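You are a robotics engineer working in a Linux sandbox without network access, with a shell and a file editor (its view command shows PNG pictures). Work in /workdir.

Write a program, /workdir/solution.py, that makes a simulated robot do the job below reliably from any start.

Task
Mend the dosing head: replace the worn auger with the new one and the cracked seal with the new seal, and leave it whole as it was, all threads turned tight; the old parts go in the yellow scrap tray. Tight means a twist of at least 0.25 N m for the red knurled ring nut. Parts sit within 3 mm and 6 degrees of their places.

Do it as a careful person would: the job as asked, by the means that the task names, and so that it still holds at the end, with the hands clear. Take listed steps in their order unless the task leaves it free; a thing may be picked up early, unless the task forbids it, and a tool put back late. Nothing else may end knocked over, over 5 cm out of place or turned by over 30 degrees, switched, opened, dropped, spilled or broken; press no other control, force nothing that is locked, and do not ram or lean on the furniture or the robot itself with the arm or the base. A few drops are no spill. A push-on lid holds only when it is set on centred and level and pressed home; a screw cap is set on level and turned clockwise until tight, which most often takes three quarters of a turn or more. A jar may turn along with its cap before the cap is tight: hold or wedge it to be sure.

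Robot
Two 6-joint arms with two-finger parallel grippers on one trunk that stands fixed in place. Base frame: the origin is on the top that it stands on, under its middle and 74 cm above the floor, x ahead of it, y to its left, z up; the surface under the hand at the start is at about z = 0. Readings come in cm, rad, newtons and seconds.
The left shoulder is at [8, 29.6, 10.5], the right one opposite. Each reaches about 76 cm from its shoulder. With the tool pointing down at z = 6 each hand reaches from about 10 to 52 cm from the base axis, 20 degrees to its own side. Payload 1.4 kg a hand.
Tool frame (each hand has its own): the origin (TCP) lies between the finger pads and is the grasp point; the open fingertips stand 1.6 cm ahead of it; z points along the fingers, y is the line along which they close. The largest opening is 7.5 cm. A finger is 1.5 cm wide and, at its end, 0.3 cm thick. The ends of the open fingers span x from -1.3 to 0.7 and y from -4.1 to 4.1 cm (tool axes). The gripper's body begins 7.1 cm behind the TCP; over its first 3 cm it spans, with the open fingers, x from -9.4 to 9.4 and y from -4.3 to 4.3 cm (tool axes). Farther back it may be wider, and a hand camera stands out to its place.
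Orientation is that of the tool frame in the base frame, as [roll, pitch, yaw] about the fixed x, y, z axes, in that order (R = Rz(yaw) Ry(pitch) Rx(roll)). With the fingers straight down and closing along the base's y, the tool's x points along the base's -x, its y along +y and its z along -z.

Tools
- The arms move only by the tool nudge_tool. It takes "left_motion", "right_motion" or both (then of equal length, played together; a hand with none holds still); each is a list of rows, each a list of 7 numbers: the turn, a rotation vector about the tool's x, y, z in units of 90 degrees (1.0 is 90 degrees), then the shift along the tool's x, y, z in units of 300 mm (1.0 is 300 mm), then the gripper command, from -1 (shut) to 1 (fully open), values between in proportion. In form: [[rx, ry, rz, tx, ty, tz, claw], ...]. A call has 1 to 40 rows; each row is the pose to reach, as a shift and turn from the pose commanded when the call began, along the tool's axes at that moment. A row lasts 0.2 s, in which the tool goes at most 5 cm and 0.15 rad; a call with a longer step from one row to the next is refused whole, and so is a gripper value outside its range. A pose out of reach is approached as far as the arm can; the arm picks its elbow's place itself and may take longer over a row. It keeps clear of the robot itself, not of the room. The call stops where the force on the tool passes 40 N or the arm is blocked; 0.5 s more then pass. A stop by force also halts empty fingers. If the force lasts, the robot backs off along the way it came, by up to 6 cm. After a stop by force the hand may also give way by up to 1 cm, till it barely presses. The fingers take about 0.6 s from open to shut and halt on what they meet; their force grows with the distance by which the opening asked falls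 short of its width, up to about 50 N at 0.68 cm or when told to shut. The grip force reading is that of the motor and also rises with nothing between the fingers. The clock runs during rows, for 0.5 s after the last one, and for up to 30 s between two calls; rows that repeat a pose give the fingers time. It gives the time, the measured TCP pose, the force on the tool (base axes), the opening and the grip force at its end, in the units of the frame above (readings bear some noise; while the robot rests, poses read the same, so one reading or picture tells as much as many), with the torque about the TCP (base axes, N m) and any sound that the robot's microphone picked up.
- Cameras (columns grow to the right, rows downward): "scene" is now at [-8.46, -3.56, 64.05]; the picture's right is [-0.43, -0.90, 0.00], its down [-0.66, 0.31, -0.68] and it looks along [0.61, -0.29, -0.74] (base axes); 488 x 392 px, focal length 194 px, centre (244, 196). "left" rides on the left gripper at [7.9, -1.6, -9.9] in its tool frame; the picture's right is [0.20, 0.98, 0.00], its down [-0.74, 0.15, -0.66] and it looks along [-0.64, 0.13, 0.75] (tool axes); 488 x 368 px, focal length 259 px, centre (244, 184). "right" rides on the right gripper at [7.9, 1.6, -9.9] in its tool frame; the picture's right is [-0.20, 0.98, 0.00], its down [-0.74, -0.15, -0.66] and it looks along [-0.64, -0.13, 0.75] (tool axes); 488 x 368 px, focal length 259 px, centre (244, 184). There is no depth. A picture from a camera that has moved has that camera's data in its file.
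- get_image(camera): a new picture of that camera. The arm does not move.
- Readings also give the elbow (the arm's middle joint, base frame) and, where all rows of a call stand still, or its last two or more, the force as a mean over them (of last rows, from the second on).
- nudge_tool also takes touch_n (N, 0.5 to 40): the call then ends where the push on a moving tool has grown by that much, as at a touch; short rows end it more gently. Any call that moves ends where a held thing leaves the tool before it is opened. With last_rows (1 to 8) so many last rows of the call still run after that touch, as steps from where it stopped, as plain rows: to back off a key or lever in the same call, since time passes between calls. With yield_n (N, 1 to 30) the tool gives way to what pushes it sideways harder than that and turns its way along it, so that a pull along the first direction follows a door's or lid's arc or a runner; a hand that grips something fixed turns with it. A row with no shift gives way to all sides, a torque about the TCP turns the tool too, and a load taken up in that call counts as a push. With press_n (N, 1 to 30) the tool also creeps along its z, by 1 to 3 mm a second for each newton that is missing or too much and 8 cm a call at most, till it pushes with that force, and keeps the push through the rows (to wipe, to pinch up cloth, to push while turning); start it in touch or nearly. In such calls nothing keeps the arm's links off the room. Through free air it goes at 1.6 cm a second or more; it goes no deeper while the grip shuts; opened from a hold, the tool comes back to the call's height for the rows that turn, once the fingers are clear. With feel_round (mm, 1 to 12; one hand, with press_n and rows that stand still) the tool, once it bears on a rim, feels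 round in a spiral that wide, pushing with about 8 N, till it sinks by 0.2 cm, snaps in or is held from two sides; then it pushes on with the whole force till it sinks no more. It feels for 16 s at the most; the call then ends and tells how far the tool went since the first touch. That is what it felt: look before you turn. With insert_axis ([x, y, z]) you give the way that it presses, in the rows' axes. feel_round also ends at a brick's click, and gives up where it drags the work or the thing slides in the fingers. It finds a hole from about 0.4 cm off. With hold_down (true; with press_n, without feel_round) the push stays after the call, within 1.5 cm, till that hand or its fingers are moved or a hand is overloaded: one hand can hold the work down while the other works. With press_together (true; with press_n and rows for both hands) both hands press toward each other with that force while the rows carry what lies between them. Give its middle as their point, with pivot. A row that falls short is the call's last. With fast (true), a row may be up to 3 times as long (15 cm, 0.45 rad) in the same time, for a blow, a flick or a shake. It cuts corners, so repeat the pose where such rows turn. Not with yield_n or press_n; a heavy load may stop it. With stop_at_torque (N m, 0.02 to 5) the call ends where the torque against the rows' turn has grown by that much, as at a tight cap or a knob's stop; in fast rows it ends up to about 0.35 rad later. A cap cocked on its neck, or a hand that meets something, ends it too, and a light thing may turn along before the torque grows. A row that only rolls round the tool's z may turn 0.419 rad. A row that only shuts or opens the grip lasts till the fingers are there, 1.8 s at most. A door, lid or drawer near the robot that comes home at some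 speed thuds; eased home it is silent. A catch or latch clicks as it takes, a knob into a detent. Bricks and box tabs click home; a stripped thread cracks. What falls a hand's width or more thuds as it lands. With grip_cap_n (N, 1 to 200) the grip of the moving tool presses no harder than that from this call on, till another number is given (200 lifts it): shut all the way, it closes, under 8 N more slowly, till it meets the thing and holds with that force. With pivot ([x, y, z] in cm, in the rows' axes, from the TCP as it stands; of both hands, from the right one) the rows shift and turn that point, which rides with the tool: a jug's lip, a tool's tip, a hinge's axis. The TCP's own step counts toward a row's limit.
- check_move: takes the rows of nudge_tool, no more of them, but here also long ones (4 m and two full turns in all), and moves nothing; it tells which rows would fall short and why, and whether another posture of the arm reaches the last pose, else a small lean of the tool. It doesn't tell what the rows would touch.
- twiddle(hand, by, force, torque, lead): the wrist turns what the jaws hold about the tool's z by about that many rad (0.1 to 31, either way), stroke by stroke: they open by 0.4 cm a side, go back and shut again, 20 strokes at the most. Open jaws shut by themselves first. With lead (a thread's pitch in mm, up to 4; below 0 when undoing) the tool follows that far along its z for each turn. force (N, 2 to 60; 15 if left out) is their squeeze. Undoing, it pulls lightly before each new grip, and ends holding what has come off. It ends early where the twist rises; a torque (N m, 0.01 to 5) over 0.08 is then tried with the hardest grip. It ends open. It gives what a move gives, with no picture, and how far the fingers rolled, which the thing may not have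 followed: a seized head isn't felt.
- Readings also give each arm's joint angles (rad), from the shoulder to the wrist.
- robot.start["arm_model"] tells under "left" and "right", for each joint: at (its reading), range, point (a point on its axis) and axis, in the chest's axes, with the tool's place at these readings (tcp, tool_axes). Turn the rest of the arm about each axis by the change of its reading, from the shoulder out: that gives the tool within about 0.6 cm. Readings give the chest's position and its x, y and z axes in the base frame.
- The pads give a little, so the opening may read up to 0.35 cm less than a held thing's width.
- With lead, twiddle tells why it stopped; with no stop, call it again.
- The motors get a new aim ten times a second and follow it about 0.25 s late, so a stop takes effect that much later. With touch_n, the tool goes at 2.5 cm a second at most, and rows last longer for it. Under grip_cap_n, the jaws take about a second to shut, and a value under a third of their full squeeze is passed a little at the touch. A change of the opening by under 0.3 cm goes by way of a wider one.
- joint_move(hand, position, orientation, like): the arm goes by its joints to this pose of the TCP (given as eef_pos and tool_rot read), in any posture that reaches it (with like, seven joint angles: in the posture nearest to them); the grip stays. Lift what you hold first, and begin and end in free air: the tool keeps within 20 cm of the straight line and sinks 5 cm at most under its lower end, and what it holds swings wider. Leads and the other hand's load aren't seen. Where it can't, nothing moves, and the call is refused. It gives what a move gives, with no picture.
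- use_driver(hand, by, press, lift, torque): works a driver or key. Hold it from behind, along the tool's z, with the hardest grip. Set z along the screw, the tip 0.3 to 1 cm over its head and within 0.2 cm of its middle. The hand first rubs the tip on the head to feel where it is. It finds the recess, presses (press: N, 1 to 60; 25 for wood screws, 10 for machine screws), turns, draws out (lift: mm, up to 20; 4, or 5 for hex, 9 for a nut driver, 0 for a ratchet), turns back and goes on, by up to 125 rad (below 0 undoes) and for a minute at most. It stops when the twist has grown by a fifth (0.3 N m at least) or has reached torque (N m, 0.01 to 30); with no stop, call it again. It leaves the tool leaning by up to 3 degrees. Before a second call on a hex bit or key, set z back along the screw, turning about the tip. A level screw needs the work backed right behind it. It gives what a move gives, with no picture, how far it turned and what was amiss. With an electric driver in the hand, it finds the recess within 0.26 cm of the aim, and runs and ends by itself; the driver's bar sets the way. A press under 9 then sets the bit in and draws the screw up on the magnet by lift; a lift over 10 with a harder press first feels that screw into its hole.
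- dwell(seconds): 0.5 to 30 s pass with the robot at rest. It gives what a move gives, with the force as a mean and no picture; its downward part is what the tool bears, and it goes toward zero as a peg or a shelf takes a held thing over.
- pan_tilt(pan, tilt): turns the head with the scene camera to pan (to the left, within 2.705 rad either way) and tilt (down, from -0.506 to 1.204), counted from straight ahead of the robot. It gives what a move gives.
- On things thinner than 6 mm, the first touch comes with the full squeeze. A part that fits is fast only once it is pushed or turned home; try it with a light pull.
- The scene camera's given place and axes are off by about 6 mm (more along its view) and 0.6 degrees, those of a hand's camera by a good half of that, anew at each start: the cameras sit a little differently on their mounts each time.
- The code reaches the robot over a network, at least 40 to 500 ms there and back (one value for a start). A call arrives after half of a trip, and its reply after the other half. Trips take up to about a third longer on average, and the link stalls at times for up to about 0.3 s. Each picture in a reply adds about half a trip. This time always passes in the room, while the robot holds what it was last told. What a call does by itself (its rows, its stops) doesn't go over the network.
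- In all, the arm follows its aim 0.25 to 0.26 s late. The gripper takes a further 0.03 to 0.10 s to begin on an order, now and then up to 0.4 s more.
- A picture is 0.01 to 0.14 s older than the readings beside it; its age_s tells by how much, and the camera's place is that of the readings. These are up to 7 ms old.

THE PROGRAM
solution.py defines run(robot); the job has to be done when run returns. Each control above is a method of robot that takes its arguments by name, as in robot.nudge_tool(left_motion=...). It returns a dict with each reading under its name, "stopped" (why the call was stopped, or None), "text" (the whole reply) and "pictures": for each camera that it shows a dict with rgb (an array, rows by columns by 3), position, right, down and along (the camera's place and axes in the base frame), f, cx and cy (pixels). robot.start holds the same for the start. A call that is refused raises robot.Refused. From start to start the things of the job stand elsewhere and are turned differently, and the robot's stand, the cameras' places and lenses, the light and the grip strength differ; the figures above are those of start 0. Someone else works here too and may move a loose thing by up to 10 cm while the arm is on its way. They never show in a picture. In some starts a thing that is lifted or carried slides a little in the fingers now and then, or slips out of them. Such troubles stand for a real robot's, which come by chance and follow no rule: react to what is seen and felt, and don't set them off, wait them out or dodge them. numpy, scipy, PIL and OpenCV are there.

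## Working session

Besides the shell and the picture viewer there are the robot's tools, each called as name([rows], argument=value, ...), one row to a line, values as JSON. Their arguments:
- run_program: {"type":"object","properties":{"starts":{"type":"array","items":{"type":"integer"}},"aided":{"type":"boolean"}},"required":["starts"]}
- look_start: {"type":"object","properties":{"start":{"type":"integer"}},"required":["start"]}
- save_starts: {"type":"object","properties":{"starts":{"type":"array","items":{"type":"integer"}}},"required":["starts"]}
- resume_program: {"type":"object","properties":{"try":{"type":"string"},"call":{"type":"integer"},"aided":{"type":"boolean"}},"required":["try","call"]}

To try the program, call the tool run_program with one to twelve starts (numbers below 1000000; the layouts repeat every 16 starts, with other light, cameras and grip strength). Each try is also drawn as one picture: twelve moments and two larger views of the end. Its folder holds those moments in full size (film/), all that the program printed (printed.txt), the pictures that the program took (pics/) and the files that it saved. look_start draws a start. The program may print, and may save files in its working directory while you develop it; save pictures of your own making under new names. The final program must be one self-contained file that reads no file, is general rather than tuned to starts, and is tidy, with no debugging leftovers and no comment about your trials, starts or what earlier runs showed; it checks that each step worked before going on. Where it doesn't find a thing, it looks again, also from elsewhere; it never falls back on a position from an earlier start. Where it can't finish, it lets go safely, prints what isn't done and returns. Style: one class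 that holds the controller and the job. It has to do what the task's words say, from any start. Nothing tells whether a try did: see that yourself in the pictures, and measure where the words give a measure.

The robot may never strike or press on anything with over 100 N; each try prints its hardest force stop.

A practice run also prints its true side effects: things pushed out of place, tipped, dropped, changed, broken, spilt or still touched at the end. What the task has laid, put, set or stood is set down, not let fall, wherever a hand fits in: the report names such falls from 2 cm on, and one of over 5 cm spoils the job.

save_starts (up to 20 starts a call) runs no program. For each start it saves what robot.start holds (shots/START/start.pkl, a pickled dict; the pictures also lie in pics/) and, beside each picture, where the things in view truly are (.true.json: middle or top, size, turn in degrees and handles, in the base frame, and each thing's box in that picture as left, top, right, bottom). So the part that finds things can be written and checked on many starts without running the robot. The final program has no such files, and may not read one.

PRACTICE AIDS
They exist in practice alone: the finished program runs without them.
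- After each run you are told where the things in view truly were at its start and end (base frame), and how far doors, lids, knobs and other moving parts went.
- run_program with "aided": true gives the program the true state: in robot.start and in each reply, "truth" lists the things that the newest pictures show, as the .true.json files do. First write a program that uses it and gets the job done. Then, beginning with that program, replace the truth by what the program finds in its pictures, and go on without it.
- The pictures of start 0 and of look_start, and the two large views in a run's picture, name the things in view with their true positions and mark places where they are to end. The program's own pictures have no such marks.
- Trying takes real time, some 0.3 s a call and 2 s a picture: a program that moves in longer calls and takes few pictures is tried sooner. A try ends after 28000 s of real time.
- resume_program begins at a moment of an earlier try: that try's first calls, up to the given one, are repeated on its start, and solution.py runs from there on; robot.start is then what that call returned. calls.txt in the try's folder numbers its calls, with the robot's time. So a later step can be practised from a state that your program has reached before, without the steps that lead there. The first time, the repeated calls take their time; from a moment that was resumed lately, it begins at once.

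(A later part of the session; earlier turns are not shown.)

View /workdir/runs/025_start5/film.png

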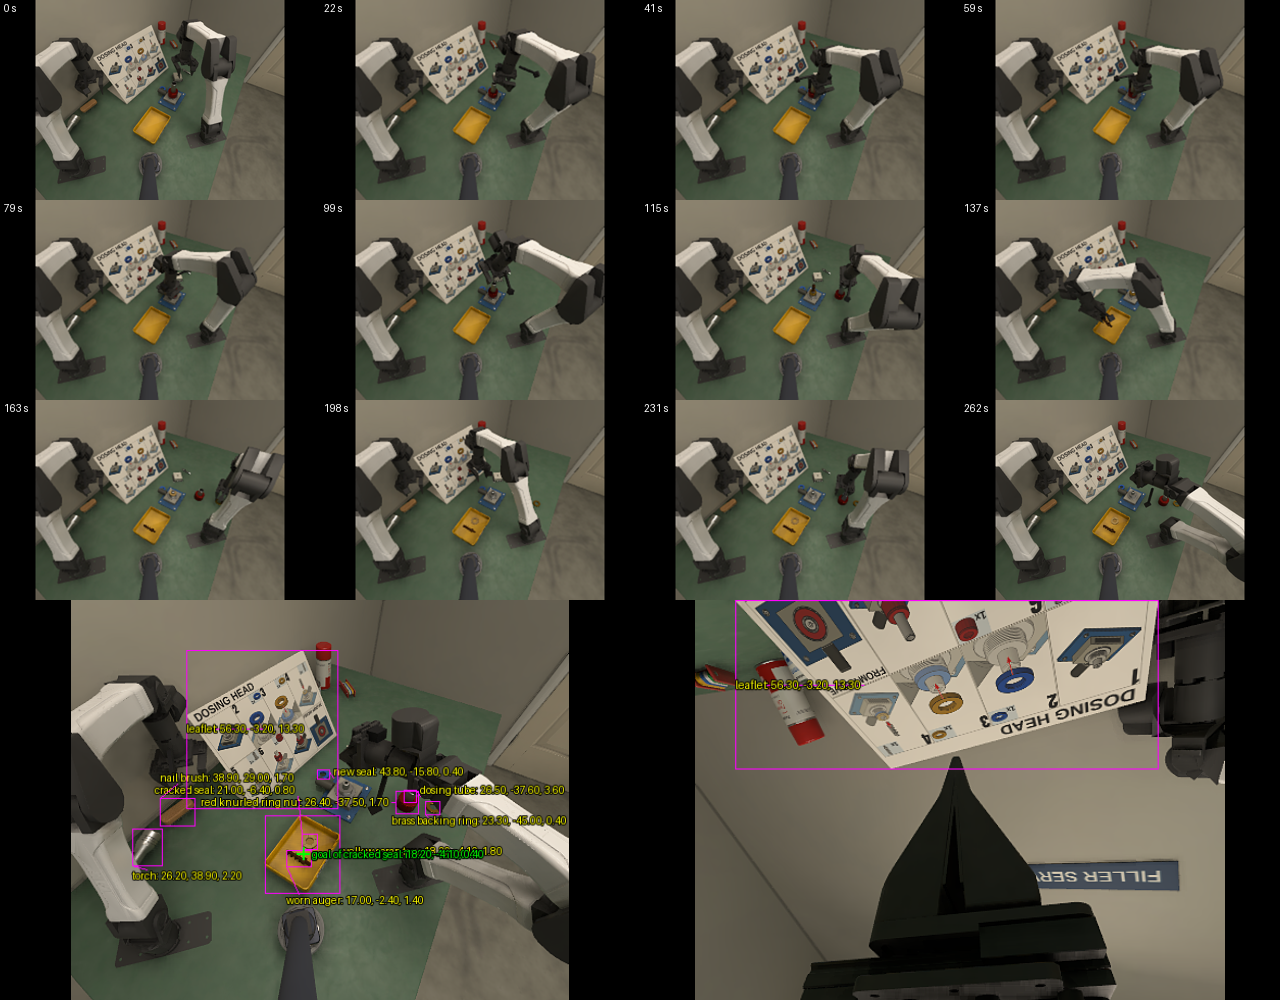

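```bash
cd /workdir; ls; ls src dev runs; wc -l src/*.py; cat src/a_base.py src/a_parts.py
```

```text
dev
pics
runs
shots
solution.py
src
start0
dev:
__pycache__
build.sh
col.py
crop.py
ctl.py
ctl2.py
ctl3.py
dv.py
f1.py
f2.py
job.py
k1.py
kin.py
lay.py
sheet.py
show.py
sol_rings.py
t1.py
t10.py
t2.pkl
t2.py
t3.py
t4.py
t5.py
t6.py
t7.py
t8.py
t9.py
tips.py
v0.py
v1.pkl
v1.py
v2.pkl
v2.py
v3.py
v4.py
v5.py
vis.py

runs:
002_start7
003_start7
004_start7
005_start7
006_start7
007_start7
008_start3
008_start7
009_start7
010_start0
010_start10
010_start13
010_start15
010_start2
010_start5
011_start7
012_start7
013_start7
014_start7
015_start7
016_start7
017_start7
018_start0
018_start12
018_start13
018_start2
018_start5
018_start7
019_start2
019_start7
020_start7
021_start7
022_start7
023_start2
023_start7
024_start0
024_start12
024_start5
025_start5

src:
a_base.py
a_parts.py
b_pic.py
c_arm.py
d_see.py
e_find.py
f_handle.py
g_job.py
  109 src/a_base.py
   33 src/a_parts.py
  152 src/b_pic.py
  225 src/c_arm.py
  130 src/d_see.py
  130 src/e_find.py
  124 src/f_handle.py
   66 src/g_job.py
  969 total
"""Mend the dosing head with the right arm.

Lengths are in cm and angles in rad. A pose is a 4 x 4 matrix. A part's own z runs along its
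axis, from its foot upward; the head's own frame lies on the table, under its spigot.
"""
import itertools
from types import SimpleNamespace

import cv2
import numpy as np
from scipy.optimize import least_squares
from scipy.spatial.transform import Rotation

X, Y, Z = np.eye(3)
DEG = np.pi / 180

# The arm
JOINTS = [0, 1, 3, 4, 5, 6]                             # those of the seven readings that move
PLAY = np.array([8, 13, 16, 16, 14, 12]) * 1e-3         # lag of each joint from its friction
STIFFNESS = np.array([80, 80, 80, 10, 10, 10.0])        # N m / rad
FULL_GAP = 7.5
TIP = 1.6                                               # the fingertips, ahead of the TCP
# A finger's cross-sections: far edge, near edge, thickness and place along the tool's z
FINGER = [(-0.5, 0.75, 0.3, 1.6), (-1.4, 0.8, 0.4, 0.5), (-3, 0.9, 0.7, -1.3),
          (-6, 1.1, 1.4, -4), (-9.4, 1.3, 2.2, -5.3)]

# A grid on the table, counted from the arm's base
CELL = 0.25
CELLS = np.dstack(np.meshgrid(np.arange(-10, 66, CELL), np.arange(-30, 45, CELL), 0.0))


# ---------------------------------------------------------------- geometry

def frame(place=(0, 0, 0), turn=(0, 0, 0)):
    pose = np.eye(4)
    pose[:3, :3] = cv2.Rodrigues(np.array(turn, float))[0]
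    pose[:3, 3] = place
    return pose


def inverse(pose):
    return np.linalg.inv(pose)


def put(pose, points):
    return np.asarray(points) @ pose[:3, :3].T + pose[:3, 3]


def moved(pose, shift=(0, 0, 0), turn=(0, 0, 0)):
    """The pose shifted, and turned about its own origin, both in base axes."""
    return frame(pose[:3, 3] + shift, turn) @ frame(-pose[:3, 3]) @ pose


def between(start, end):
    """The shift and turn that moved() needs to get from start to end."""
    turn = Rotation.from_matrix(end[:3, :3] @ start[:3, :3].T).as_rotvec()
    return np.r_[end[:3, 3] - start[:3, 3], turn]


def hand(place, heading, lean=0.0):
    """A tool pose, fingers down and leaning toward the heading, the camera on the other side."""
    return frame(place, heading * Z) @ frame(turn=(np.pi - lean) * Y)


def norm(vector, axis=-1):
    return np.linalg.norm(vector, axis=axis)


def bearing(vector):
    return np.arctan2(vector[1], vector[0])


def toward(angle):
    return np.array([np.cos(angle), np.sin(angle), 0.0])


def wrapped(angle, period=2 * np.pi):
    return (angle + period / 2) % period - period / 2


def box(half_x, half_y, foot, top):
    return np.array(list(itertools.product((-half_x, half_x), (-half_y, half_y), (foot, top))))


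def lathe(*profile, sides=48):
    """The corners of a turned body, from (radius, height) pairs."""
    round_ = toward_all(np.arange(sides) * 2 * np.pi / sides)
    return np.vstack([radius * round_ + height * Z for radius, height in profile])


def toward_all(angles):
    return np.c_[np.cos(angles), np.sin(angles), 0 * angles]



def finger(side, gap):
    return np.array([(x, side * (gap / 2 + out), z) for far, near, thick, z in FINGER
                     for x in np.linspace(far, near, 3) for out in (0, thick)])


def hand_points(gap):
    """Points on the fingers, the gripper's body and the camera, in the tool frame."""
    body = [(x, y, -7.1) for x in (-3.5, 0, 3.5) for y in (-5, -2.5, 0, 2.5, 5)]
    camera = box(2, 2.2, -11.5, -9) + [8.3, 1.6, 0]
    return np.vstack([finger(-1, gap), finger(1, gap), body, camera])


# ---------------------------------------------------------------- the things

PLATE = box(7.5, 6.0, 0.1, 0.7)
# What is fixed on the table, in the head's frame: from and to along x and y, and height
FIXED = [(-7.5, 7.5, -6, 6, 0.8), (-4.4, 4.4, -3.9, 3.9, 3.4), (-1.5, 1.5, 0, 9.7, 4.0)]
NECK_TOP, RING_HEIGHT, SOCKET_TOP = 5.2, 0.8, 7.3
NUT_FOOT, NUT_HEIGHT, NUT_RISE, NUT_HANG = 4.4, 3.4, 0.6, 2.4
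NUT = lathe((2.84, 0.12), (2.84, NUT_HEIGHT - 0.15))
RING = lathe((2.1, 0), (2.1, RING_HEIGHT))
TUBE_FOOT, TUBE_LENGTH = 6.8, 7.2
TUBE = lathe((1.35, 0), (1.35, TUBE_LENGTH))
AUGER_FOOT, AUGER_LENGTH = 5.7, 7.6
AUGER = lathe((0.5, 0), (0.95, 1.6), (0.95, 6.8), (0.2, AUGER_LENGTH), sides=12)
TRAY_FLOOR = 0.4
STROKE = 3.7                    # how far the wrist turns the nut at a time

# Views of the head for calibration: heading from the arm's own, lean, distance and height
SURVEY = [(0, 8, 8, 16), (-50, 8, 8, 15), (-30, 38, 7, 11.5), (0, 15, 7.5, 12),
          (35, 38, 7, 11.5), (50, 8, 8, 15), (85, 12, 8, 13.5)]
# Places to look for a lost part: reach and heading from the arm's base, and the hand's turn
SEARCH = [(30, -10, 0), (46, -10, 0), (46, 20, 40), (28, 25, -40), (26, -35, 0), (26, 60, 0),
          (42, 45, -30), (44, -30, 0), (52, 5, -20), (20, 10, 0)]


class Setback(Exception):
    """Something did not go as it should; the step may be tried again."""


def new_part(name, colour, marks, hull, width, pose=None):
    """A loose part, with the corners of what bears its colour and of its whole body.

    pose is where it was last seen; in_hand is its pose in the tool frame while it is held.
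    """
    return SimpleNamespace(name=name, colour=colour, marks=marks, hull=hull, width=width,
                           pose=pose, in_hand=None)
```

```bash
cd /workdir; cat src/b_pic.py src/c_arm.py
```

```text
# ---------------------------------------------------------------- pictures

def camera_pose(picture):
    pose = frame(picture["position"])
    axes = np.array([picture["right"], picture["down"], picture["along"]]).T
    pose[:3, :3] = Rotation.from_matrix(axes).as_matrix()
    return pose


def project(view, points):
    seen = put(inverse(view.pose), points)
    return view.centre + view.focal * seen[..., :2] / np.maximum(seen[..., 2:], 0.01)


def on_level(view, pixels, height):
    """Where the lines of sight through these pixels meet the level plane at that height."""
    flat = (np.asarray(pixels, float) - view.centre) / view.focal
    rays = np.concatenate([flat, np.ones_like(flat[..., :1])], -1) @ view.pose[:3, :3].T
    eye = view.pose[:3, 3]
    return eye + rays * (height - eye[2]) / np.minimum(rays[..., 2:], -1e-3)


def sample(image, pixels):
    """The image's values at a rows by columns array of pixel places, 0 outside it."""
    pixels = np.clip(pixels - 0.5, -9, 9999).astype(np.float32)
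    return cv2.remap(image.astype(np.float32), pixels[..., 0], pixels[..., 1], cv2.INTER_LINEAR)


def tints(rgb):
    """How much redder and bluer than green each pixel is, whatever its brightness."""
    level = np.log(cv2.GaussianBlur(rgb, (0, 0), 0.7) + 6)
    return level[..., 0] - level[..., 1], level[..., 2] - level[..., 1]


def colours(red, blue):
    """Masks of the materials, from tints counted from the table's own."""
    table = (abs(red) < 0.1) & (abs(blue) < 0.16)
    plate = (blue > 0.25) & (blue - red > 0.3)
    return {
        "table": table,
        "plate": plate,
        "ground": table | plate,
        "blue": (blue > 0.64) & (red < -0.2),
        "red": (red > 0.65) & (blue > -0.2 - 0.6 * (red - 0.65)),
        "yellow": (blue < -0.45) & (red > 0.1) & (red < 0.7),
        "tan": (blue < -0.17) & (blue > -0.6) & (red > 0.2) & (red < 0.55),
        "rust": (blue < -0.2) & (red > 0.5) & (red < 1.1),
        "steel": (red > 0.11) & (red < 0.4) & (blue > -0.1) & (blue < 0.3),
    }


def silhouette(view, bodies, pose, fine=1):
    """A mask of these convex bodies, with so many points to a pixel each way."""
    mask = np.zeros(np.array(view.rgb.shape[:2]) * fine, np.uint8)
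    for corners in bodies:
        pixels = np.clip(project(view, put(pose, corners)), -3000, 3000) * fine - 0.5
        cv2.fillConvexPoly(mask, cv2.convexHull(np.int32(pixels * 16)), 1, shift=4)
    return mask


def outline(view, bodies, pose, spacing=2.0):
    """Points (in the part's frame) and outward normals along the outline of convex bodies."""
    points, normals = [], []
    for corners in bodies:
        pixels = np.clip(project(view, put(pose, corners)), -3000, 3000)
        first = cv2.convexHull(pixels.astype(np.float32), returnPoints=False)[:, 0]
        second = np.roll(first, -1)
        sides = pixels[second] - pixels[first]
        lengths = norm(sides) + 1e-9
        places = np.arange(spacing / 2, lengths.sum(), spacing)
        side = np.searchsorted(lengths.cumsum(), places)
        rest = ((lengths.cumsum()[side] - places) / lengths[side])[:, None]
        points.append(corners[first[side]] * rest + corners[second[side]] * (1 - rest))
        normals.append(sides[side, ::-1] * [1, -1] / lengths[side, None])
    points, normals = np.vstack(points), np.vstack(normals)
    if len(bodies) > 1 and len(points):
        beyond = project(view, put(pose, points))[:, None] + normals[:, None] * [[0.8], [2.5]]
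        outer = sample(silhouette(view, bodies, pose, 3), beyond * 3).max(1) < 0.5
        points, normals = points[outer], normals[outer]
    return points, normals


def edges_near(view, inside, outside, pixels, normals, reach):
    """Along each normal, the place where the inside mask gives way to the outside mask."""
    steps = np.arange(-reach - 4, reach + 4.01, 0.5)
    lines = pixels[:, None] + normals[:, None] * steps[None, :, None]
    inner, outer, rgb = sample(inside, lines), sample(outside, lines), sample(view.rgb, lines)
    score = np.stack([inner[:, k - 6:k - 2].mean(1) * outer[:, k + 3:k + 7].mean(1)
                      - 0.15 * abs(inner[:, k] - 0.5) - 0.01 * abs(steps[k])
                      for k in range(8, len(steps) - 8)], 1)
    best = score.argmax(1) + 8
    ramp = rgb[np.arange(len(best))[:, None], best[:, None] + np.arange(-6, 7)]
    beyond = ramp[:, -2:].mean(1, keepdims=True)
    contrast = ramp[:, :2].mean(1, keepdims=True) - beyond
    share = ((ramp - beyond) * contrast).sum(2) / ((contrast ** 2).sum(2) + 1e-6)
    offset = steps[best] + (np.clip(share[:, 2:-2], -0.2, 1.2).sum(1) - 4.5) * 0.5
    return pixels + normals * offset[:, None], score.max(1) > 0.55


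def fit(view, shapes, start, freedom, reaches=(6, 3, 2, 2)):
    """Move a part from its start pose till its outline lies on the picture's edges.

    shapes lists (convex bodies, mask inside, mask outside). The columns of freedom are the
    shifts and turns that the part may take, each as large as the doubt about it.
    """
    amounts = np.zeros(freedom.shape[1])
    pose = start
    for reach in reaches:
        matches, count = [], 0
        for bodies, inside, outside in shapes:
            points, normals = outline(view, bodies, pose)
            if len(points) == 0:
                return SimpleNamespace(pose=start, points=0, share=0.0)
            pixels = project(view, put(pose, points))
            edges, found = edges_near(view, inside, outside, pixels, normals, reach)
            matches.append((points[found], normals[found], edges[found]))
            count += len(points)
        points, normals, edges = (np.vstack(column) for column in zip(*matches))
        for _ in range(4):
            world = put(pose, points)
            miss = ((project(view, world) - edges) * normals).sum(1)
            seen = put(inverse(view.pose), world)
            slope = np.c_[normals, -(normals * seen[:, :2]).sum(1) / seen[:, 2]]
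            slope = (slope * view.focal / seen[:, 2:]) @ view.pose[:3, :3].T
            slope = np.c_[slope, np.cross(world - pose[:3, 3], slope)] @ freedom
            weighted = slope.T / (1 + (miss / max(0.5, reach / 4)) ** 2)
            certainty = weighted @ slope + np.eye(len(amounts))
            amounts = amounts - np.linalg.solve(certainty, weighted @ miss + amounts)
            pose = moved(start, *np.split(freedom @ amounts, 2))
    good = int((abs(miss) < 0.8).sum())
    doubt = freedom @ np.linalg.solve(certainty, freedom.T)
    return SimpleNamespace(pose=pose, points=good, share=good / count, doubt=doubt)


def freedoms(shift, turn=(0, 0, 0), axes=np.eye(3)):
    """The freedom for fit(), from doubts along and about these axes."""
    return np.kron(np.eye(2), axes) @ np.diag(np.r_[np.ones(3) * shift, np.ones(3) * turn])


def fingertip(views, guess):
    """The pixel of the fingertip near the guess; it is the same in all these views."""
    half, fine = 30, 6
    u, v = guess.astype(int)
    patch = np.median([view.rgb[v - half:v + half, u - half:u + half].max(2) for view in views], 0)
    limit = np.percentile(patch, [4, 60]).mean()
    dark = cv2.resize(patch, None, fx=fine, fy=fine, interpolation=cv2.INTER_CUBIC) < limit
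    labels = cv2.connectedComponents(dark.astype(np.uint8))[1]
    rows, columns = np.nonzero(labels == np.bincount(labels[-1], minlength=2)[1:].argmax() + 1)
    end = rows < rows.min() + 2 * fine
    return np.array([u - half + (columns[end].mean() + 0.5) / fine, v - half + rows.min() / fine])


class Mender:
    """The right arm's controller, its sight and the job."""

    def __init__(self, robot):
        self.robot = robot
        model = robot.start["arm_model"]["right"]
        chest = np.array(robot.start["chest position"])
        self.model_joints = np.array(model["at"])[JOINTS]
        self.ranges = np.array(model["range"])[JOINTS]
        self.pivots = np.array(model["point"])[JOINTS] + chest
        self.axes = np.array(model["axis"])[JOINTS]
        self.axes /= norm(self.axes)[:, None]
        self.model_tool = frame(np.array(model["tcp"]) + chest,
                                Rotation.from_matrix(np.transpose(model["tool_axes"])).as_rotvec())
        self.base = self.pivots[0] * [1, 1, 0]
        self.zero = np.zeros(6)         # true joint angles less their readings
        self.lead = np.zeros(6)         # commanded joint angles less the true ones
        self.claw = 1.0
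        self.note(robot.start)
        self.given_mount = inverse(self.pose) @ camera_pose(robot.start["pictures"]["right"])
        self.mount = self.given_mount   # the hand camera in the tool frame
        self.table_tint = {}
        self.views = []
        self.head = None
        self.held = None                # the part in the fingers
        self.posts = {}                 # upright things to keep clear of: place, radius, height

    # ------------------------------------------------------------ kinematics

    def chain(self, joints):
        """The tool's pose, and a point and the direction of each joint's axis."""
        pose, pivots, axes = np.eye(4), [], []
        for pivot, axis, angle in zip(self.pivots, self.axes, joints - self.model_joints):
            pivots.append(put(pose, pivot))
            axes.append(pose[:3, :3] @ axis)
            link = frame(turn=axis * angle)
            link[:3, 3] = pivot - link[:3, :3] @ pivot
            pose = pose @ link
        return pose @ self.model_tool, np.array(pivots), np.array(axes)

    def forward(self, joints):
        return self.chain(joints)[0]

    def jacobian(self, joints, point=(0, 0, 0)):
        pose, pivots, axes = self.chain(joints)
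        return pose, np.vstack([np.cross(axes, put(pose, point) - pivots).T, axes.T])

    def solve(self, pose, joints):
        """The joint angles for a pose that lie nearest to those given, or None."""
        weights = np.array([1, 1, 1, 20, 20, 20])
        for _ in range(40):
            reached, slope = self.jacobian(joints)
            miss, slope = between(reached, pose) * weights, slope * weights[:, None]
            if norm(miss) < 2e-3:
                return joints
            step = np.linalg.solve(slope.T @ slope + 0.5 * np.eye(6), slope.T @ miss)
            joints = joints + step * min(1, 0.4 / abs(step).max())
        return None

    def posture(self, pose, margin=0.05):
        """The joint angles for a pose, or None if the arm cannot take it."""
        seed = np.array([self.heading(pose[:3, 3]), 0.1, 1.8, 1.1, np.pi / 2, 0])
        joints = self.solve(pose, seed)
        if joints is None or norm((put(pose @ self.mount, [0, 0, 0]) - self.base)[:2]) < 10:
            return None
        joints[5] = wrapped(joints[5])
        low, high = self.ranges.T + self.zero
        return joints if ((joints > low + margin) & (joints < high - margin)).all() else None

    def heading(self, place):
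        return bearing(place - self.base)

    # ------------------------------------------------------------ motion

    def note(self, reply):
        self.reply = reply
        self.gap = reply["right_finger_gap"]
        self.force = np.array(reply.get("right_mean force", reply["right_wrist_force"]))
        turn = Rotation.from_euler("xyz", reply["right_tool_rot"]).as_rotvec()
        self.note_pose(frame(reply["right_eef_pos"], turn))

    def note_pose(self, read):
        self.joints = self.solve(read, np.array(self.reply["right_joint angles"])[JOINTS]) + self.zero
        self.pose = self.forward(self.joints)

    def play(self, aims, **options):
        """Command these joint angles in turn. Returns False if the arm was stopped."""
        last, steps = self.joints + self.lead, []
        for aim in aims:
            change = between(self.forward(last), self.forward(aim))
            count = int(max(norm(change[:3]) / 4.5, norm(change[3:]) / 0.14)) + 1
            steps.extend(np.linspace(last, aim, count + 1)[1:])
            last = aim
        for first in range(0, len(steps), 40):
            origin, rows = inverse(self.forward(self.joints + self.lead - self.zero)), []
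            for aim in steps[first:first + 40]:
                row = between(np.eye(4), origin @ self.forward(aim - self.zero))
                rows.append([*(row[3:] / (np.pi / 2)), *(row[:3] / 30), self.claw])
            self.note(self.robot.nudge_tool(right_motion=rows, **options))
            if self.reply["stopped"] or any("out of reach" in key for key in self.reply):
                self.lead = np.zeros(6)
                return False
            self.lead = aim - self.joints
        return True

    def track(self, way, push=None, **options):
        """Go through these joint angles, each joint led by its friction lag.

        push is a force (N) and a point of the tool: the joints are wound up by as much more as
        it takes to bear on that point with that force.
        """
        lead, run, last, aims = np.clip(self.lead, -PLAY, PLAY), np.zeros(6), self.joints, []
        for index, joints in enumerate(way):
            step, last = joints - last, joints
            run = np.where(run * step > 0, run + step, step)
            lead = np.where(abs(run) > 0.002, PLAY * np.sign(run), lead)
            aims.append(joints + lead)
            if push is not None:
                torque = self.jacobian(joints, push[1])[1][:3].T @ push[0] / 100
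                aims[-1] += torque / STIFFNESS * min(1, (index + 1) / 3)
        done = self.play(aims + aims[-1:], **options)
        if done and push is None and abs(self.lead).max() < 0.07:
            self.lead = np.where(abs(run) > 0.02, PLAY * np.sign(run), np.clip(self.lead, -PLAY, PLAY))
        return done

    @staticmethod
    def paces(change, step):
        """The shares of a move at which its rows lie; a brisk one is eased to its end."""
        rows = max(norm(change[:3]) / step, norm(change[3:]) / 0.09, 0.01)
        if rows < 0.7 or step < 1:
            return np.linspace(0, 1, int(rows) + 2)[1:]
        return np.r_[np.linspace(0, rows - 0.6, int(rows - 0.6) + 2)[1:], rows - 0.15, rows] / rows

    def through(self, poses, **options):
        way = [self.joints]
        for pose in poses:
            way.append(self.solve(pose, way[-1]))
            if way[-1] is None:
                raise Setback("a pose is out of reach")
        return self.track(way[1:], **options)

    def line(self, goal, step=2.5, **options):
        """Move the tool straight to the goal, by step (cm) a row."""
        change = between(self.pose, goal)
        return self.through([moved(self.pose, *np.split(change * share, 2))
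                             for share in self.paces(change, step)], **options)

    def settle(self, goal, within=0.07, tries=3):
        """Take up what is left to the goal, turning back as few joints as will do."""
        weights = np.array([1, 1, 1, 5, 5, 5])
        for _ in range(tries):
            miss = between(self.pose, goal) * weights
            if norm(miss[:3]) < within and norm(miss[3:]) < max(within, 0.07):
                return
            slope = self.jacobian(self.joints)[1] * weights[:, None]
            lead, choices = np.clip(self.lead, -PLAY, PLAY), []
            for used in np.array(list(itertools.product((0, 1), repeat=6)))[1:]:
                part = slope * used
                step = np.linalg.solve(part.T @ part + 2 * np.eye(6), part.T @ miss)
                slack = used * (PLAY - np.sign(step) * lead)
                risk = (0.15 * slack + 0.001 * used) * norm(slope, 0)
                cost = norm(slope @ step - miss) ** 2 + norm(risk) ** 2
                choices.append((cost, step + 0.85 * np.sign(step) * slack))
            before = self.joints
            self.play([before + lead + min(choices, key=lambda choice: choice[0])[1]] * 2)
            shift = self.joints - before
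            self.lead = np.where(abs(shift) > 0.003, PLAY * np.sign(shift), np.clip(self.lead, -PLAY, PLAY))

    def roll(self, angle, step=0.39, **options):
        """Turn the tool about its own z. Returns False if it was stopped."""
        angles = np.r_[np.linspace(0, angle, int(abs(angle) / step) + 2)[1:], angle]
        rows = [[0, 0, turn / (np.pi / 2), 0, 0, 0, self.claw] for turn in angles]
        start = self.forward(self.joints + self.lead - self.zero)
        self.note(self.robot.nudge_tool(right_motion=rows, **options))
        aim = self.solve(start @ frame(turn=angle * Z), self.joints - self.zero)
        stopped = self.reply["stopped"] or aim is None
        self.lead = np.zeros(6) if stopped else aim + self.zero - self.joints
        return not stopped

    def grip(self, gap, force=200):
        """Set the fingers to this opening; 0 shuts them on what lies between, with that force."""
        self.claw = float(np.clip(2 * gap / FULL_GAP - 1, -1, 1))
        self.play([self.joints + self.lead] * 2, grip_cap_n=force)

    def raised(self, pose, height):
        """A posture with the TCP over the pose at that height, leaning outward as needed."""
        across = np.cross(toward(self.heading(pose[:3, 3])), Z)
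        for lean in np.arange(0, 61, 5) * DEG:
            joints = self.posture(moved(pose, Z * max(0, height - pose[2, 3]), across * lean))
            if joints is not None:
                return joints
        return None

    def crossing(self, start, end):
        change = between(self.forward(start), self.forward(end))
        change[3:] = Z * max(norm(change[3:]), 0.7 * abs(end - start).max())
        return [start + (end - start) * share for share in self.paces(change, 3.0)]

    def travel(self, goal):
        """Go to a pose in free air: up, across no higher than is safe, and down."""
        end = self.posture(goal, 0.03)
        if end is None:
            raise Setback("a pose is out of reach")
        points = hand_points(self.gap)
        if self.held:
            points = np.vstack([points, put(self.held.in_hand, self.held.hull)])
        for height in np.arange(min(self.pose[2, 3], goal[2, 3]), 30, 1.5):
            ends = [self.raised(self.pose, height), self.raised(goal, height)]
            if ends[0] is None or ends[1] is None:
                continue
            across = self.crossing(*ends)
            swept = np.vstack([put(self.forward(joints), points) for joints in ends + across])
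            if self.is_clear(swept):
                way = self.crossing(self.joints, ends[0]) + across + self.crossing(ends[1], end)
                way = [b for a, b in zip([self.joints] + way, way) if abs(b - a).max() > 1e-3]
                if not self.track(way + [end]):
                    raise Setback(f"the arm was stopped on its way: {self.reply['stopped']}")
                return
        raise Setback("there is no clear way for the hand")

    def is_clear(self, points, floor=4.5, margin=1.3):
        return points[:, 2].min() > floor and not any(
            ((norm(points[:, :2] - place[:2]) < radius + margin) & (points[:, 2] < height + margin)).any()
            for place, radius, height in self.posts.values())
```

```bash
cd /workdir; cat src/d_see.py src/e_find.py
```

```text
    # ------------------------------------------------------------ sight

    def look(self, camera="right"):
        picture = self.robot.get_image(camera=camera)["pictures"][camera]
        view = SimpleNamespace(rgb=picture["rgb"].astype(np.float32), focal=picture["f"],
                               centre=np.array([picture["cx"], picture["cy"]]),
                               pose=camera_pose(picture), reading=None, gap=self.gap)
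        if camera == "right":
            self.note_pose(view.pose @ inverse(self.given_mount))
            view.reading = self.joints - self.zero
            view.pose = self.pose @ self.mount
        self.classify(view, camera)
        self.views.append(view)
        return view

    def classify(self, view, camera):
        """Add to a view the masks of the materials, and of what the hand leaves open."""
        red, blue = tints(view.rgb)
        if camera not in self.table_tint:
            green = (red < -0.08) & (blue < -0.05) & (red + blue < -0.25)
            self.table_tint[camera] = np.median(red[green]), np.median(blue[green])
        view.masks = colours(red - self.table_tint[camera][0], blue - self.table_tint[camera][1])
        view.bare = cv2.erode(np.uint8(view.masks["ground"]), np.ones((5, 5)))
        view.open = np.ones(red.shape, bool)
        if camera == "right":
            gripper = [finger(-1, view.gap), finger(1, view.gap), box(2, 9, -9, -7.1)]
            hidden = silhouette(view, gripper, view.pose @ inverse(self.mount))
            view.open = cv2.dilate(hidden, np.ones((3, 3))) == 0

    def match(self, view, inside, outside, level, core, rim, headings):
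        """How well each place on a level shows a shape of one mask within a rim of another.

        core and rim are masks over a pattern's own coordinates. Returns the places, and at each
        the best score and its heading.
        """
        places = CELLS + self.base + Z * level
        pixels = project(view, places)
        inner, outer = sample(inside, pixels), sample(outside, pixels)
        x, y = np.meshgrid(*[np.arange(-10, 10.01, CELL)] * 2)
        scores = []
        for heading in headings:
            along, across = x * np.cos(heading) + y * np.sin(heading), y * np.cos(heading) - x * np.sin(heading)
            kernels = [np.float32(shape(along, across)) for shape in (core, rim)]
            scores.append(np.prod([cv2.filter2D(image, -1, kernel / kernel.sum())
                                   for image, kernel in zip((inner, outer), kernels)], 0))
        return places, np.max(scores, 0), np.asarray(headings)[np.argmax(scores, 0)]

    def find_head(self):
        """Find the head's blue plate with the scene camera, moving the arm if it is in the way."""
        def within(x, y):
            return lambda along, across: (abs(along) < x) & (abs(across) < y)

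        for heading in (None, -30 * DEG, 60 * DEG):
            if heading is not None:
                self.travel(hand(self.base + 24 * toward(heading) + Z * 22, heading, 20 * DEG))
            view = self.look("scene")
            places, scores, headings = self.match(
                view, view.masks["plate"], view.masks["table"], 0.8,
                lambda *at: within(7.4, 5.9)(*at) & ~within(4.6, 3.9)(*at),
                lambda *at: within(9, 7.5)(*at) & ~within(7.8, 6.3)(*at), np.arange(0, 180, 5) * DEG)
            best = np.unravel_index(scores.argmax(), scores.shape)
            if scores[best] > 0.25:
                self.head = frame(places[best] * [1, 1, 0], headings[best] * Z)
                self.posts["head"] = self.head[:3, 3], 3.2, TUBE_FOOT + TUBE_LENGTH
                return
        raise Setback("the dosing head was not found")

    def sight_head(self, view, rough):
        """Fit the closed head in a picture, allowing for an arm that is not yet calibrated."""
        start, masks = self.head, view.masks
        if rough:
            nut = project(view, put(start, Z * (NUT_FOOT + NUT_HEIGHT / 2)))
            _, _, sizes, middles = cv2.connectedComponentsWithStats(np.uint8(masks["red"]))
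            blob = np.argmin(norm(middles - nut)[1:] + 1000 * (sizes[1:, 4] < 900)) + 1
            start = moved(start, np.subtract(*on_level(view, [middles[blob], nut], NUT_FOOT + 2)))
        shapes = [([PLATE], masks["plate"], masks["table"]),
                  ([NUT + Z * NUT_FOOT], masks["red"], ~masks["red"] & (view.rgb.max(2) > 60))]
        return fit(view, shapes, start, freedoms(2.0, 0.1), (16, 10, 6, 3, 2, 2))

    def calibrate(self):
        """Find the joints' zeros, the hand camera's true mount and the head's place."""
        sightings, first_guess = [], self.head
        for offset, lean, distance, height in SURVEY:
            heading = self.heading(self.head[:3, 3]) + offset * DEG
            place = self.head[:3, 3] - distance * toward(heading) + Z * height
            self.travel(self.forward(self.raised(hand(place, heading, lean * DEG), height)))
            view = self.look()
            seen = self.sight_head(view, rough=not sightings)
            if seen.points > 110:
                doubt = 0.5 * seen.doubt + np.diag([0.08] * 3 + [0.003] * 3) ** 2
                sightings.append((view, inverse(view.pose) @ seen.pose,
                                  np.linalg.inv(np.linalg.cholesky(doubt))))
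                self.adjust(sightings, first_guess)
        if len(sightings) < 4:
            raise Setback("the hand camera did not get enough good views of the head")
        motor = np.array([[x, y, 2.5] for x in (-0.7, 0, 0.7) for y in (7, 8, 9)])
        sides = [self.head, self.head @ frame(turn=np.pi * Z)]
        self.head = min(sides, key=lambda head: sum(
            sample(view.bare, project(view, put(head, motor))[None]).sum() for view in self.views))

    def adjust(self, sightings, first_guess):
        """Fit the zeros, the mount and the head to the sightings and to the fingertips' pixels."""
        doubts = np.r_[0.01, 0.02, 0.02, 0.03, 0.03, 0.06, [0.4] * 3, [0.007] * 3, 1.0, 1.0, 0.1]
        views = [view for view, _, _ in sightings]
        tips = np.array([[0.75, side * (self.gap / 2 + 0.155), 1.58] for side in (-1, 1)])
        eye = SimpleNamespace(pose=self.mount, focal=views[0].focal, centre=views[0].centre)
        tip_pixels = [fingertip(views, guess) for guess in project(eye, tips)] if len(views) > 3 else None

        def model(amounts):
            zero, shift, turn, place, heading = np.split(amounts * doubts, [6, 9, 12, 14])
            return (zero, moved(self.given_mount, shift, turn),
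                    moved(first_guess, np.r_[place, 0], heading * Z))

        def misses(amounts):
            zero, eye.pose, head = model(amounts)
            parts = [weights @ between(head, self.forward(view.reading + zero) @ eye.pose @ seen)
                     for view, seen, weights in sightings]
            if tip_pixels is not None:
                parts.append((project(eye, tips) - tip_pixels).ravel() / 0.6)
            return np.concatenate(parts + [amounts])

        zero, self.mount, self.head = model(
            least_squares(misses, np.zeros(len(doubts)), loss="soft_l1", f_scale=2.5).x)
        self.joints = self.joints - self.zero + zero
        self.pose, self.zero = self.forward(self.joints), zero
        self.posts["head"] = self.head[:3, 3], *self.posts["head"][1:]
        for view in self.views:
            if view.reading is not None:
                view.pose = self.forward(view.reading + zero) @ self.mount

    # ------------------------------------------------------------ room on the table

    def fixed_height(self, points, margin=0.0):
        """The height of the head's plate, block or motor at each point, 0 beside them."""
        x, y, _ = np.moveaxis(put(inverse(self.head), points), -1, 0)
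        return np.max([top * ((x > x0 - margin) & (x < x1 + margin) & (y > y0 - margin) & (y < y1 + margin))
                       for x0, x1, y0, y1, top in FIXED], 0)

    def blocked(self, points):
        """Which points may lie in something: no picture shows bare ground behind or under them."""
        column = points[..., None, :] * [[1, 1, share] for share in (0, 0.3, 0.6, 1)]
        flat = column.reshape(len(points), -1, 3)
        bare = np.max([sample(view.bare, project(view, flat)) for view in self.views[-14:]], 0)
        fixed = self.fixed_height(points, 0.3)
        taken = np.where(fixed > 1, False, bare.reshape(column.shape[:-1]).max(-1) < 0.9)
        taken |= points[..., 2] < self.fixed_height(points) + 0.3 * (fixed > 1) * fixed
        for place, radius, height in self.posts.values():
            taken |= (norm((points - place)[..., :2]) < radius) & (points[..., 2] < height)
        return taken

    def roomiest(self, choices, gap, back):
        """Of (cost, tool pose) pairs, the cheapest that is in reach and leaves room for the hand.

        The pose must also be in reach when shifted by back, where the hand comes from.
        """
        points = hand_points(gap + 0.4)
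        points = np.array([put(pose, points) for _, pose in choices])
        crowding = (self.blocked(points) * np.interp(points[..., 2], [3, 12], [1, 0.05])).sum(1)
        for index in np.argsort(crowding + [cost for cost, _ in choices]):
            pose = choices[index][1]
            if self.posture(pose) is not None and self.posture(moved(pose, back)) is not None:
                return pose
        raise Setback("there is no grip within reach")

    def free_spot(self, least_reach, off_head):
        """The place with the most bare table round it, within easy reach."""
        places = (CELLS + self.base)[::2, ::2]
        bare = ~self.blocked(places + Z * 0.3) & (self.fixed_height(places) == 0)
        room = cv2.distanceTransform(np.uint8(bare), cv2.DIST_L2, 5) * 2 * CELL
        reach, off = norm(places - self.base), norm(places - self.head[:3, 3])
        worth = np.minimum(room, 8) - 0.05 * (reach + off)
        worth[(reach < least_reach) | (reach > 42) | (off < off_head) | (room < 3.5)] = -99
        if worth.max() == -99:
            raise Setback("there is no free place on the table")
        return places[np.unravel_index(worth.argmax(), worth.shape)]

    def find_tray(self):
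        """The middle of the scrap tray's floor, and the heading of its long sides."""
        view = self.look("scene")
        places = CELLS + self.base + Z * 2.5
        yellow = np.uint8(sample(view.masks["yellow"], project(view, places)) > 0.5)
        patches = cv2.findContours(cv2.dilate(yellow, np.ones((3, 3))), cv2.RETR_EXTERNAL, cv2.CHAIN_APPROX_SIMPLE)[0]
        for middle, sides, angle in map(cv2.minAreaRect, patches):
            if 11 < min(sides) * CELL < 18 and 14 < max(sides) * CELL < 22:
                place = places[round(middle[1]), round(middle[0])] * [1, 1, 0] + Z * TRAY_FLOOR
                return place, (angle + 90 * (sides[1] > sides[0])) * DEG
        raise Setback("the scrap tray is not in view")

    # ------------------------------------------------------------ finding the parts

    def look_at(self, place, offset=0.0, distance=9.0):
        """Point the fingers at a place from some way off and take a picture."""
        for lean in np.array([0, 10, -10, 20, -20, 30, 40, 50, 60]) * DEG:
            pose = hand(place, self.heading(place) + offset, lean) @ frame(-distance * Z)
            if self.posture(pose) is not None and self.is_clear(put(pose, hand_points(self.gap))):
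                self.travel(pose)
                return self.look()
        if distance > 20:
            raise Setback("a place cannot be looked at")
        return self.look_at(place, offset, distance + 4)

    def sight(self, view, part, start, shift=0.4, turn=0.02):
        """Fit a part in a picture near its start pose. Returns its pose, or None."""
        mask = view.masks[part.colour] & view.open
        shapes = [([part.marks], mask, ~mask & view.open)]
        seen = fit(view, shapes, start, freedoms(shift, np.multiply(turn, [1, 1, 0]), start[:3, :3]),
                   (12, 6, 3, 2, 2))
        return seen.pose if seen.points > 25 and seen.share > 0.3 else None

    def spots(self, view, part):
        """The poses that the patches of a part's colour and size in a picture suggest."""
        count, labels, boxes, middles = cv2.connectedComponentsWithStats(
            np.uint8(view.masks[part.colour] & view.open))
        poses = []
        for label in np.nonzero(boxes[1:, 4] > 25)[0] + 1:
            middle = part.marks[:, 2].mean()
            place = on_level(view, middles[label], middle)
            for _ in range(2):
                place = on_level(view, middles[label], middle + self.fixed_height(place))
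            pose = frame(place - Z * middle)
            patch = np.uint8(labels == label)
            round_it = (cv2.dilate(patch, np.ones((13, 13))) > cv2.dilate(patch, np.ones((7, 7)))) & view.open
            size = boxes[label, 4] / (silhouette(view, [part.marks], pose).sum() + 1)
            if (0.25 < size < 1.4 and 12 < norm(place - self.base) < 64
                    and view.masks["ground"][round_it].sum() > 0.3 * round_it.sum()):
                poses.append(pose)
        return poses

    def inspect(self, part, guess):
        """Look closely where a part may be. Returns whether it was found there or near by."""
        view = self.look_at(put(guess, part.marks.mean(0)))
        for start in [guess] + self.spots(view, part):
            pose = self.sight(view, part, start, (0.6, 0.6, 0.2))
            if pose is not None:
                part.pose = pose
                return True
        return False

    def locate(self, part):
        """Find a part: where it was last, where the pictures suggest, then all over the table."""
        tried = []

        def found_at(guesses):
            for guess in guesses:
                if all(norm((guess - other)[:2, 3]) > 3 for other in tried):
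                    tried.append(guess)
                    if self.inspect(part, guess):
                        return True
            return False

        known = [] if part.pose is None else [part.pose]
        if found_at(known) or any(found_at(self.spots(view, part)) for view in self.views[:-15:-1]):
            return
        for reach, heading, offset in SEARCH:
            view = self.look_at(self.base + reach * toward(heading * DEG), offset * DEG, 17)
            if found_at(self.spots(view, part)):
                return
        part.pose = None
        raise Setback(f"the {part.name} was not found")
```

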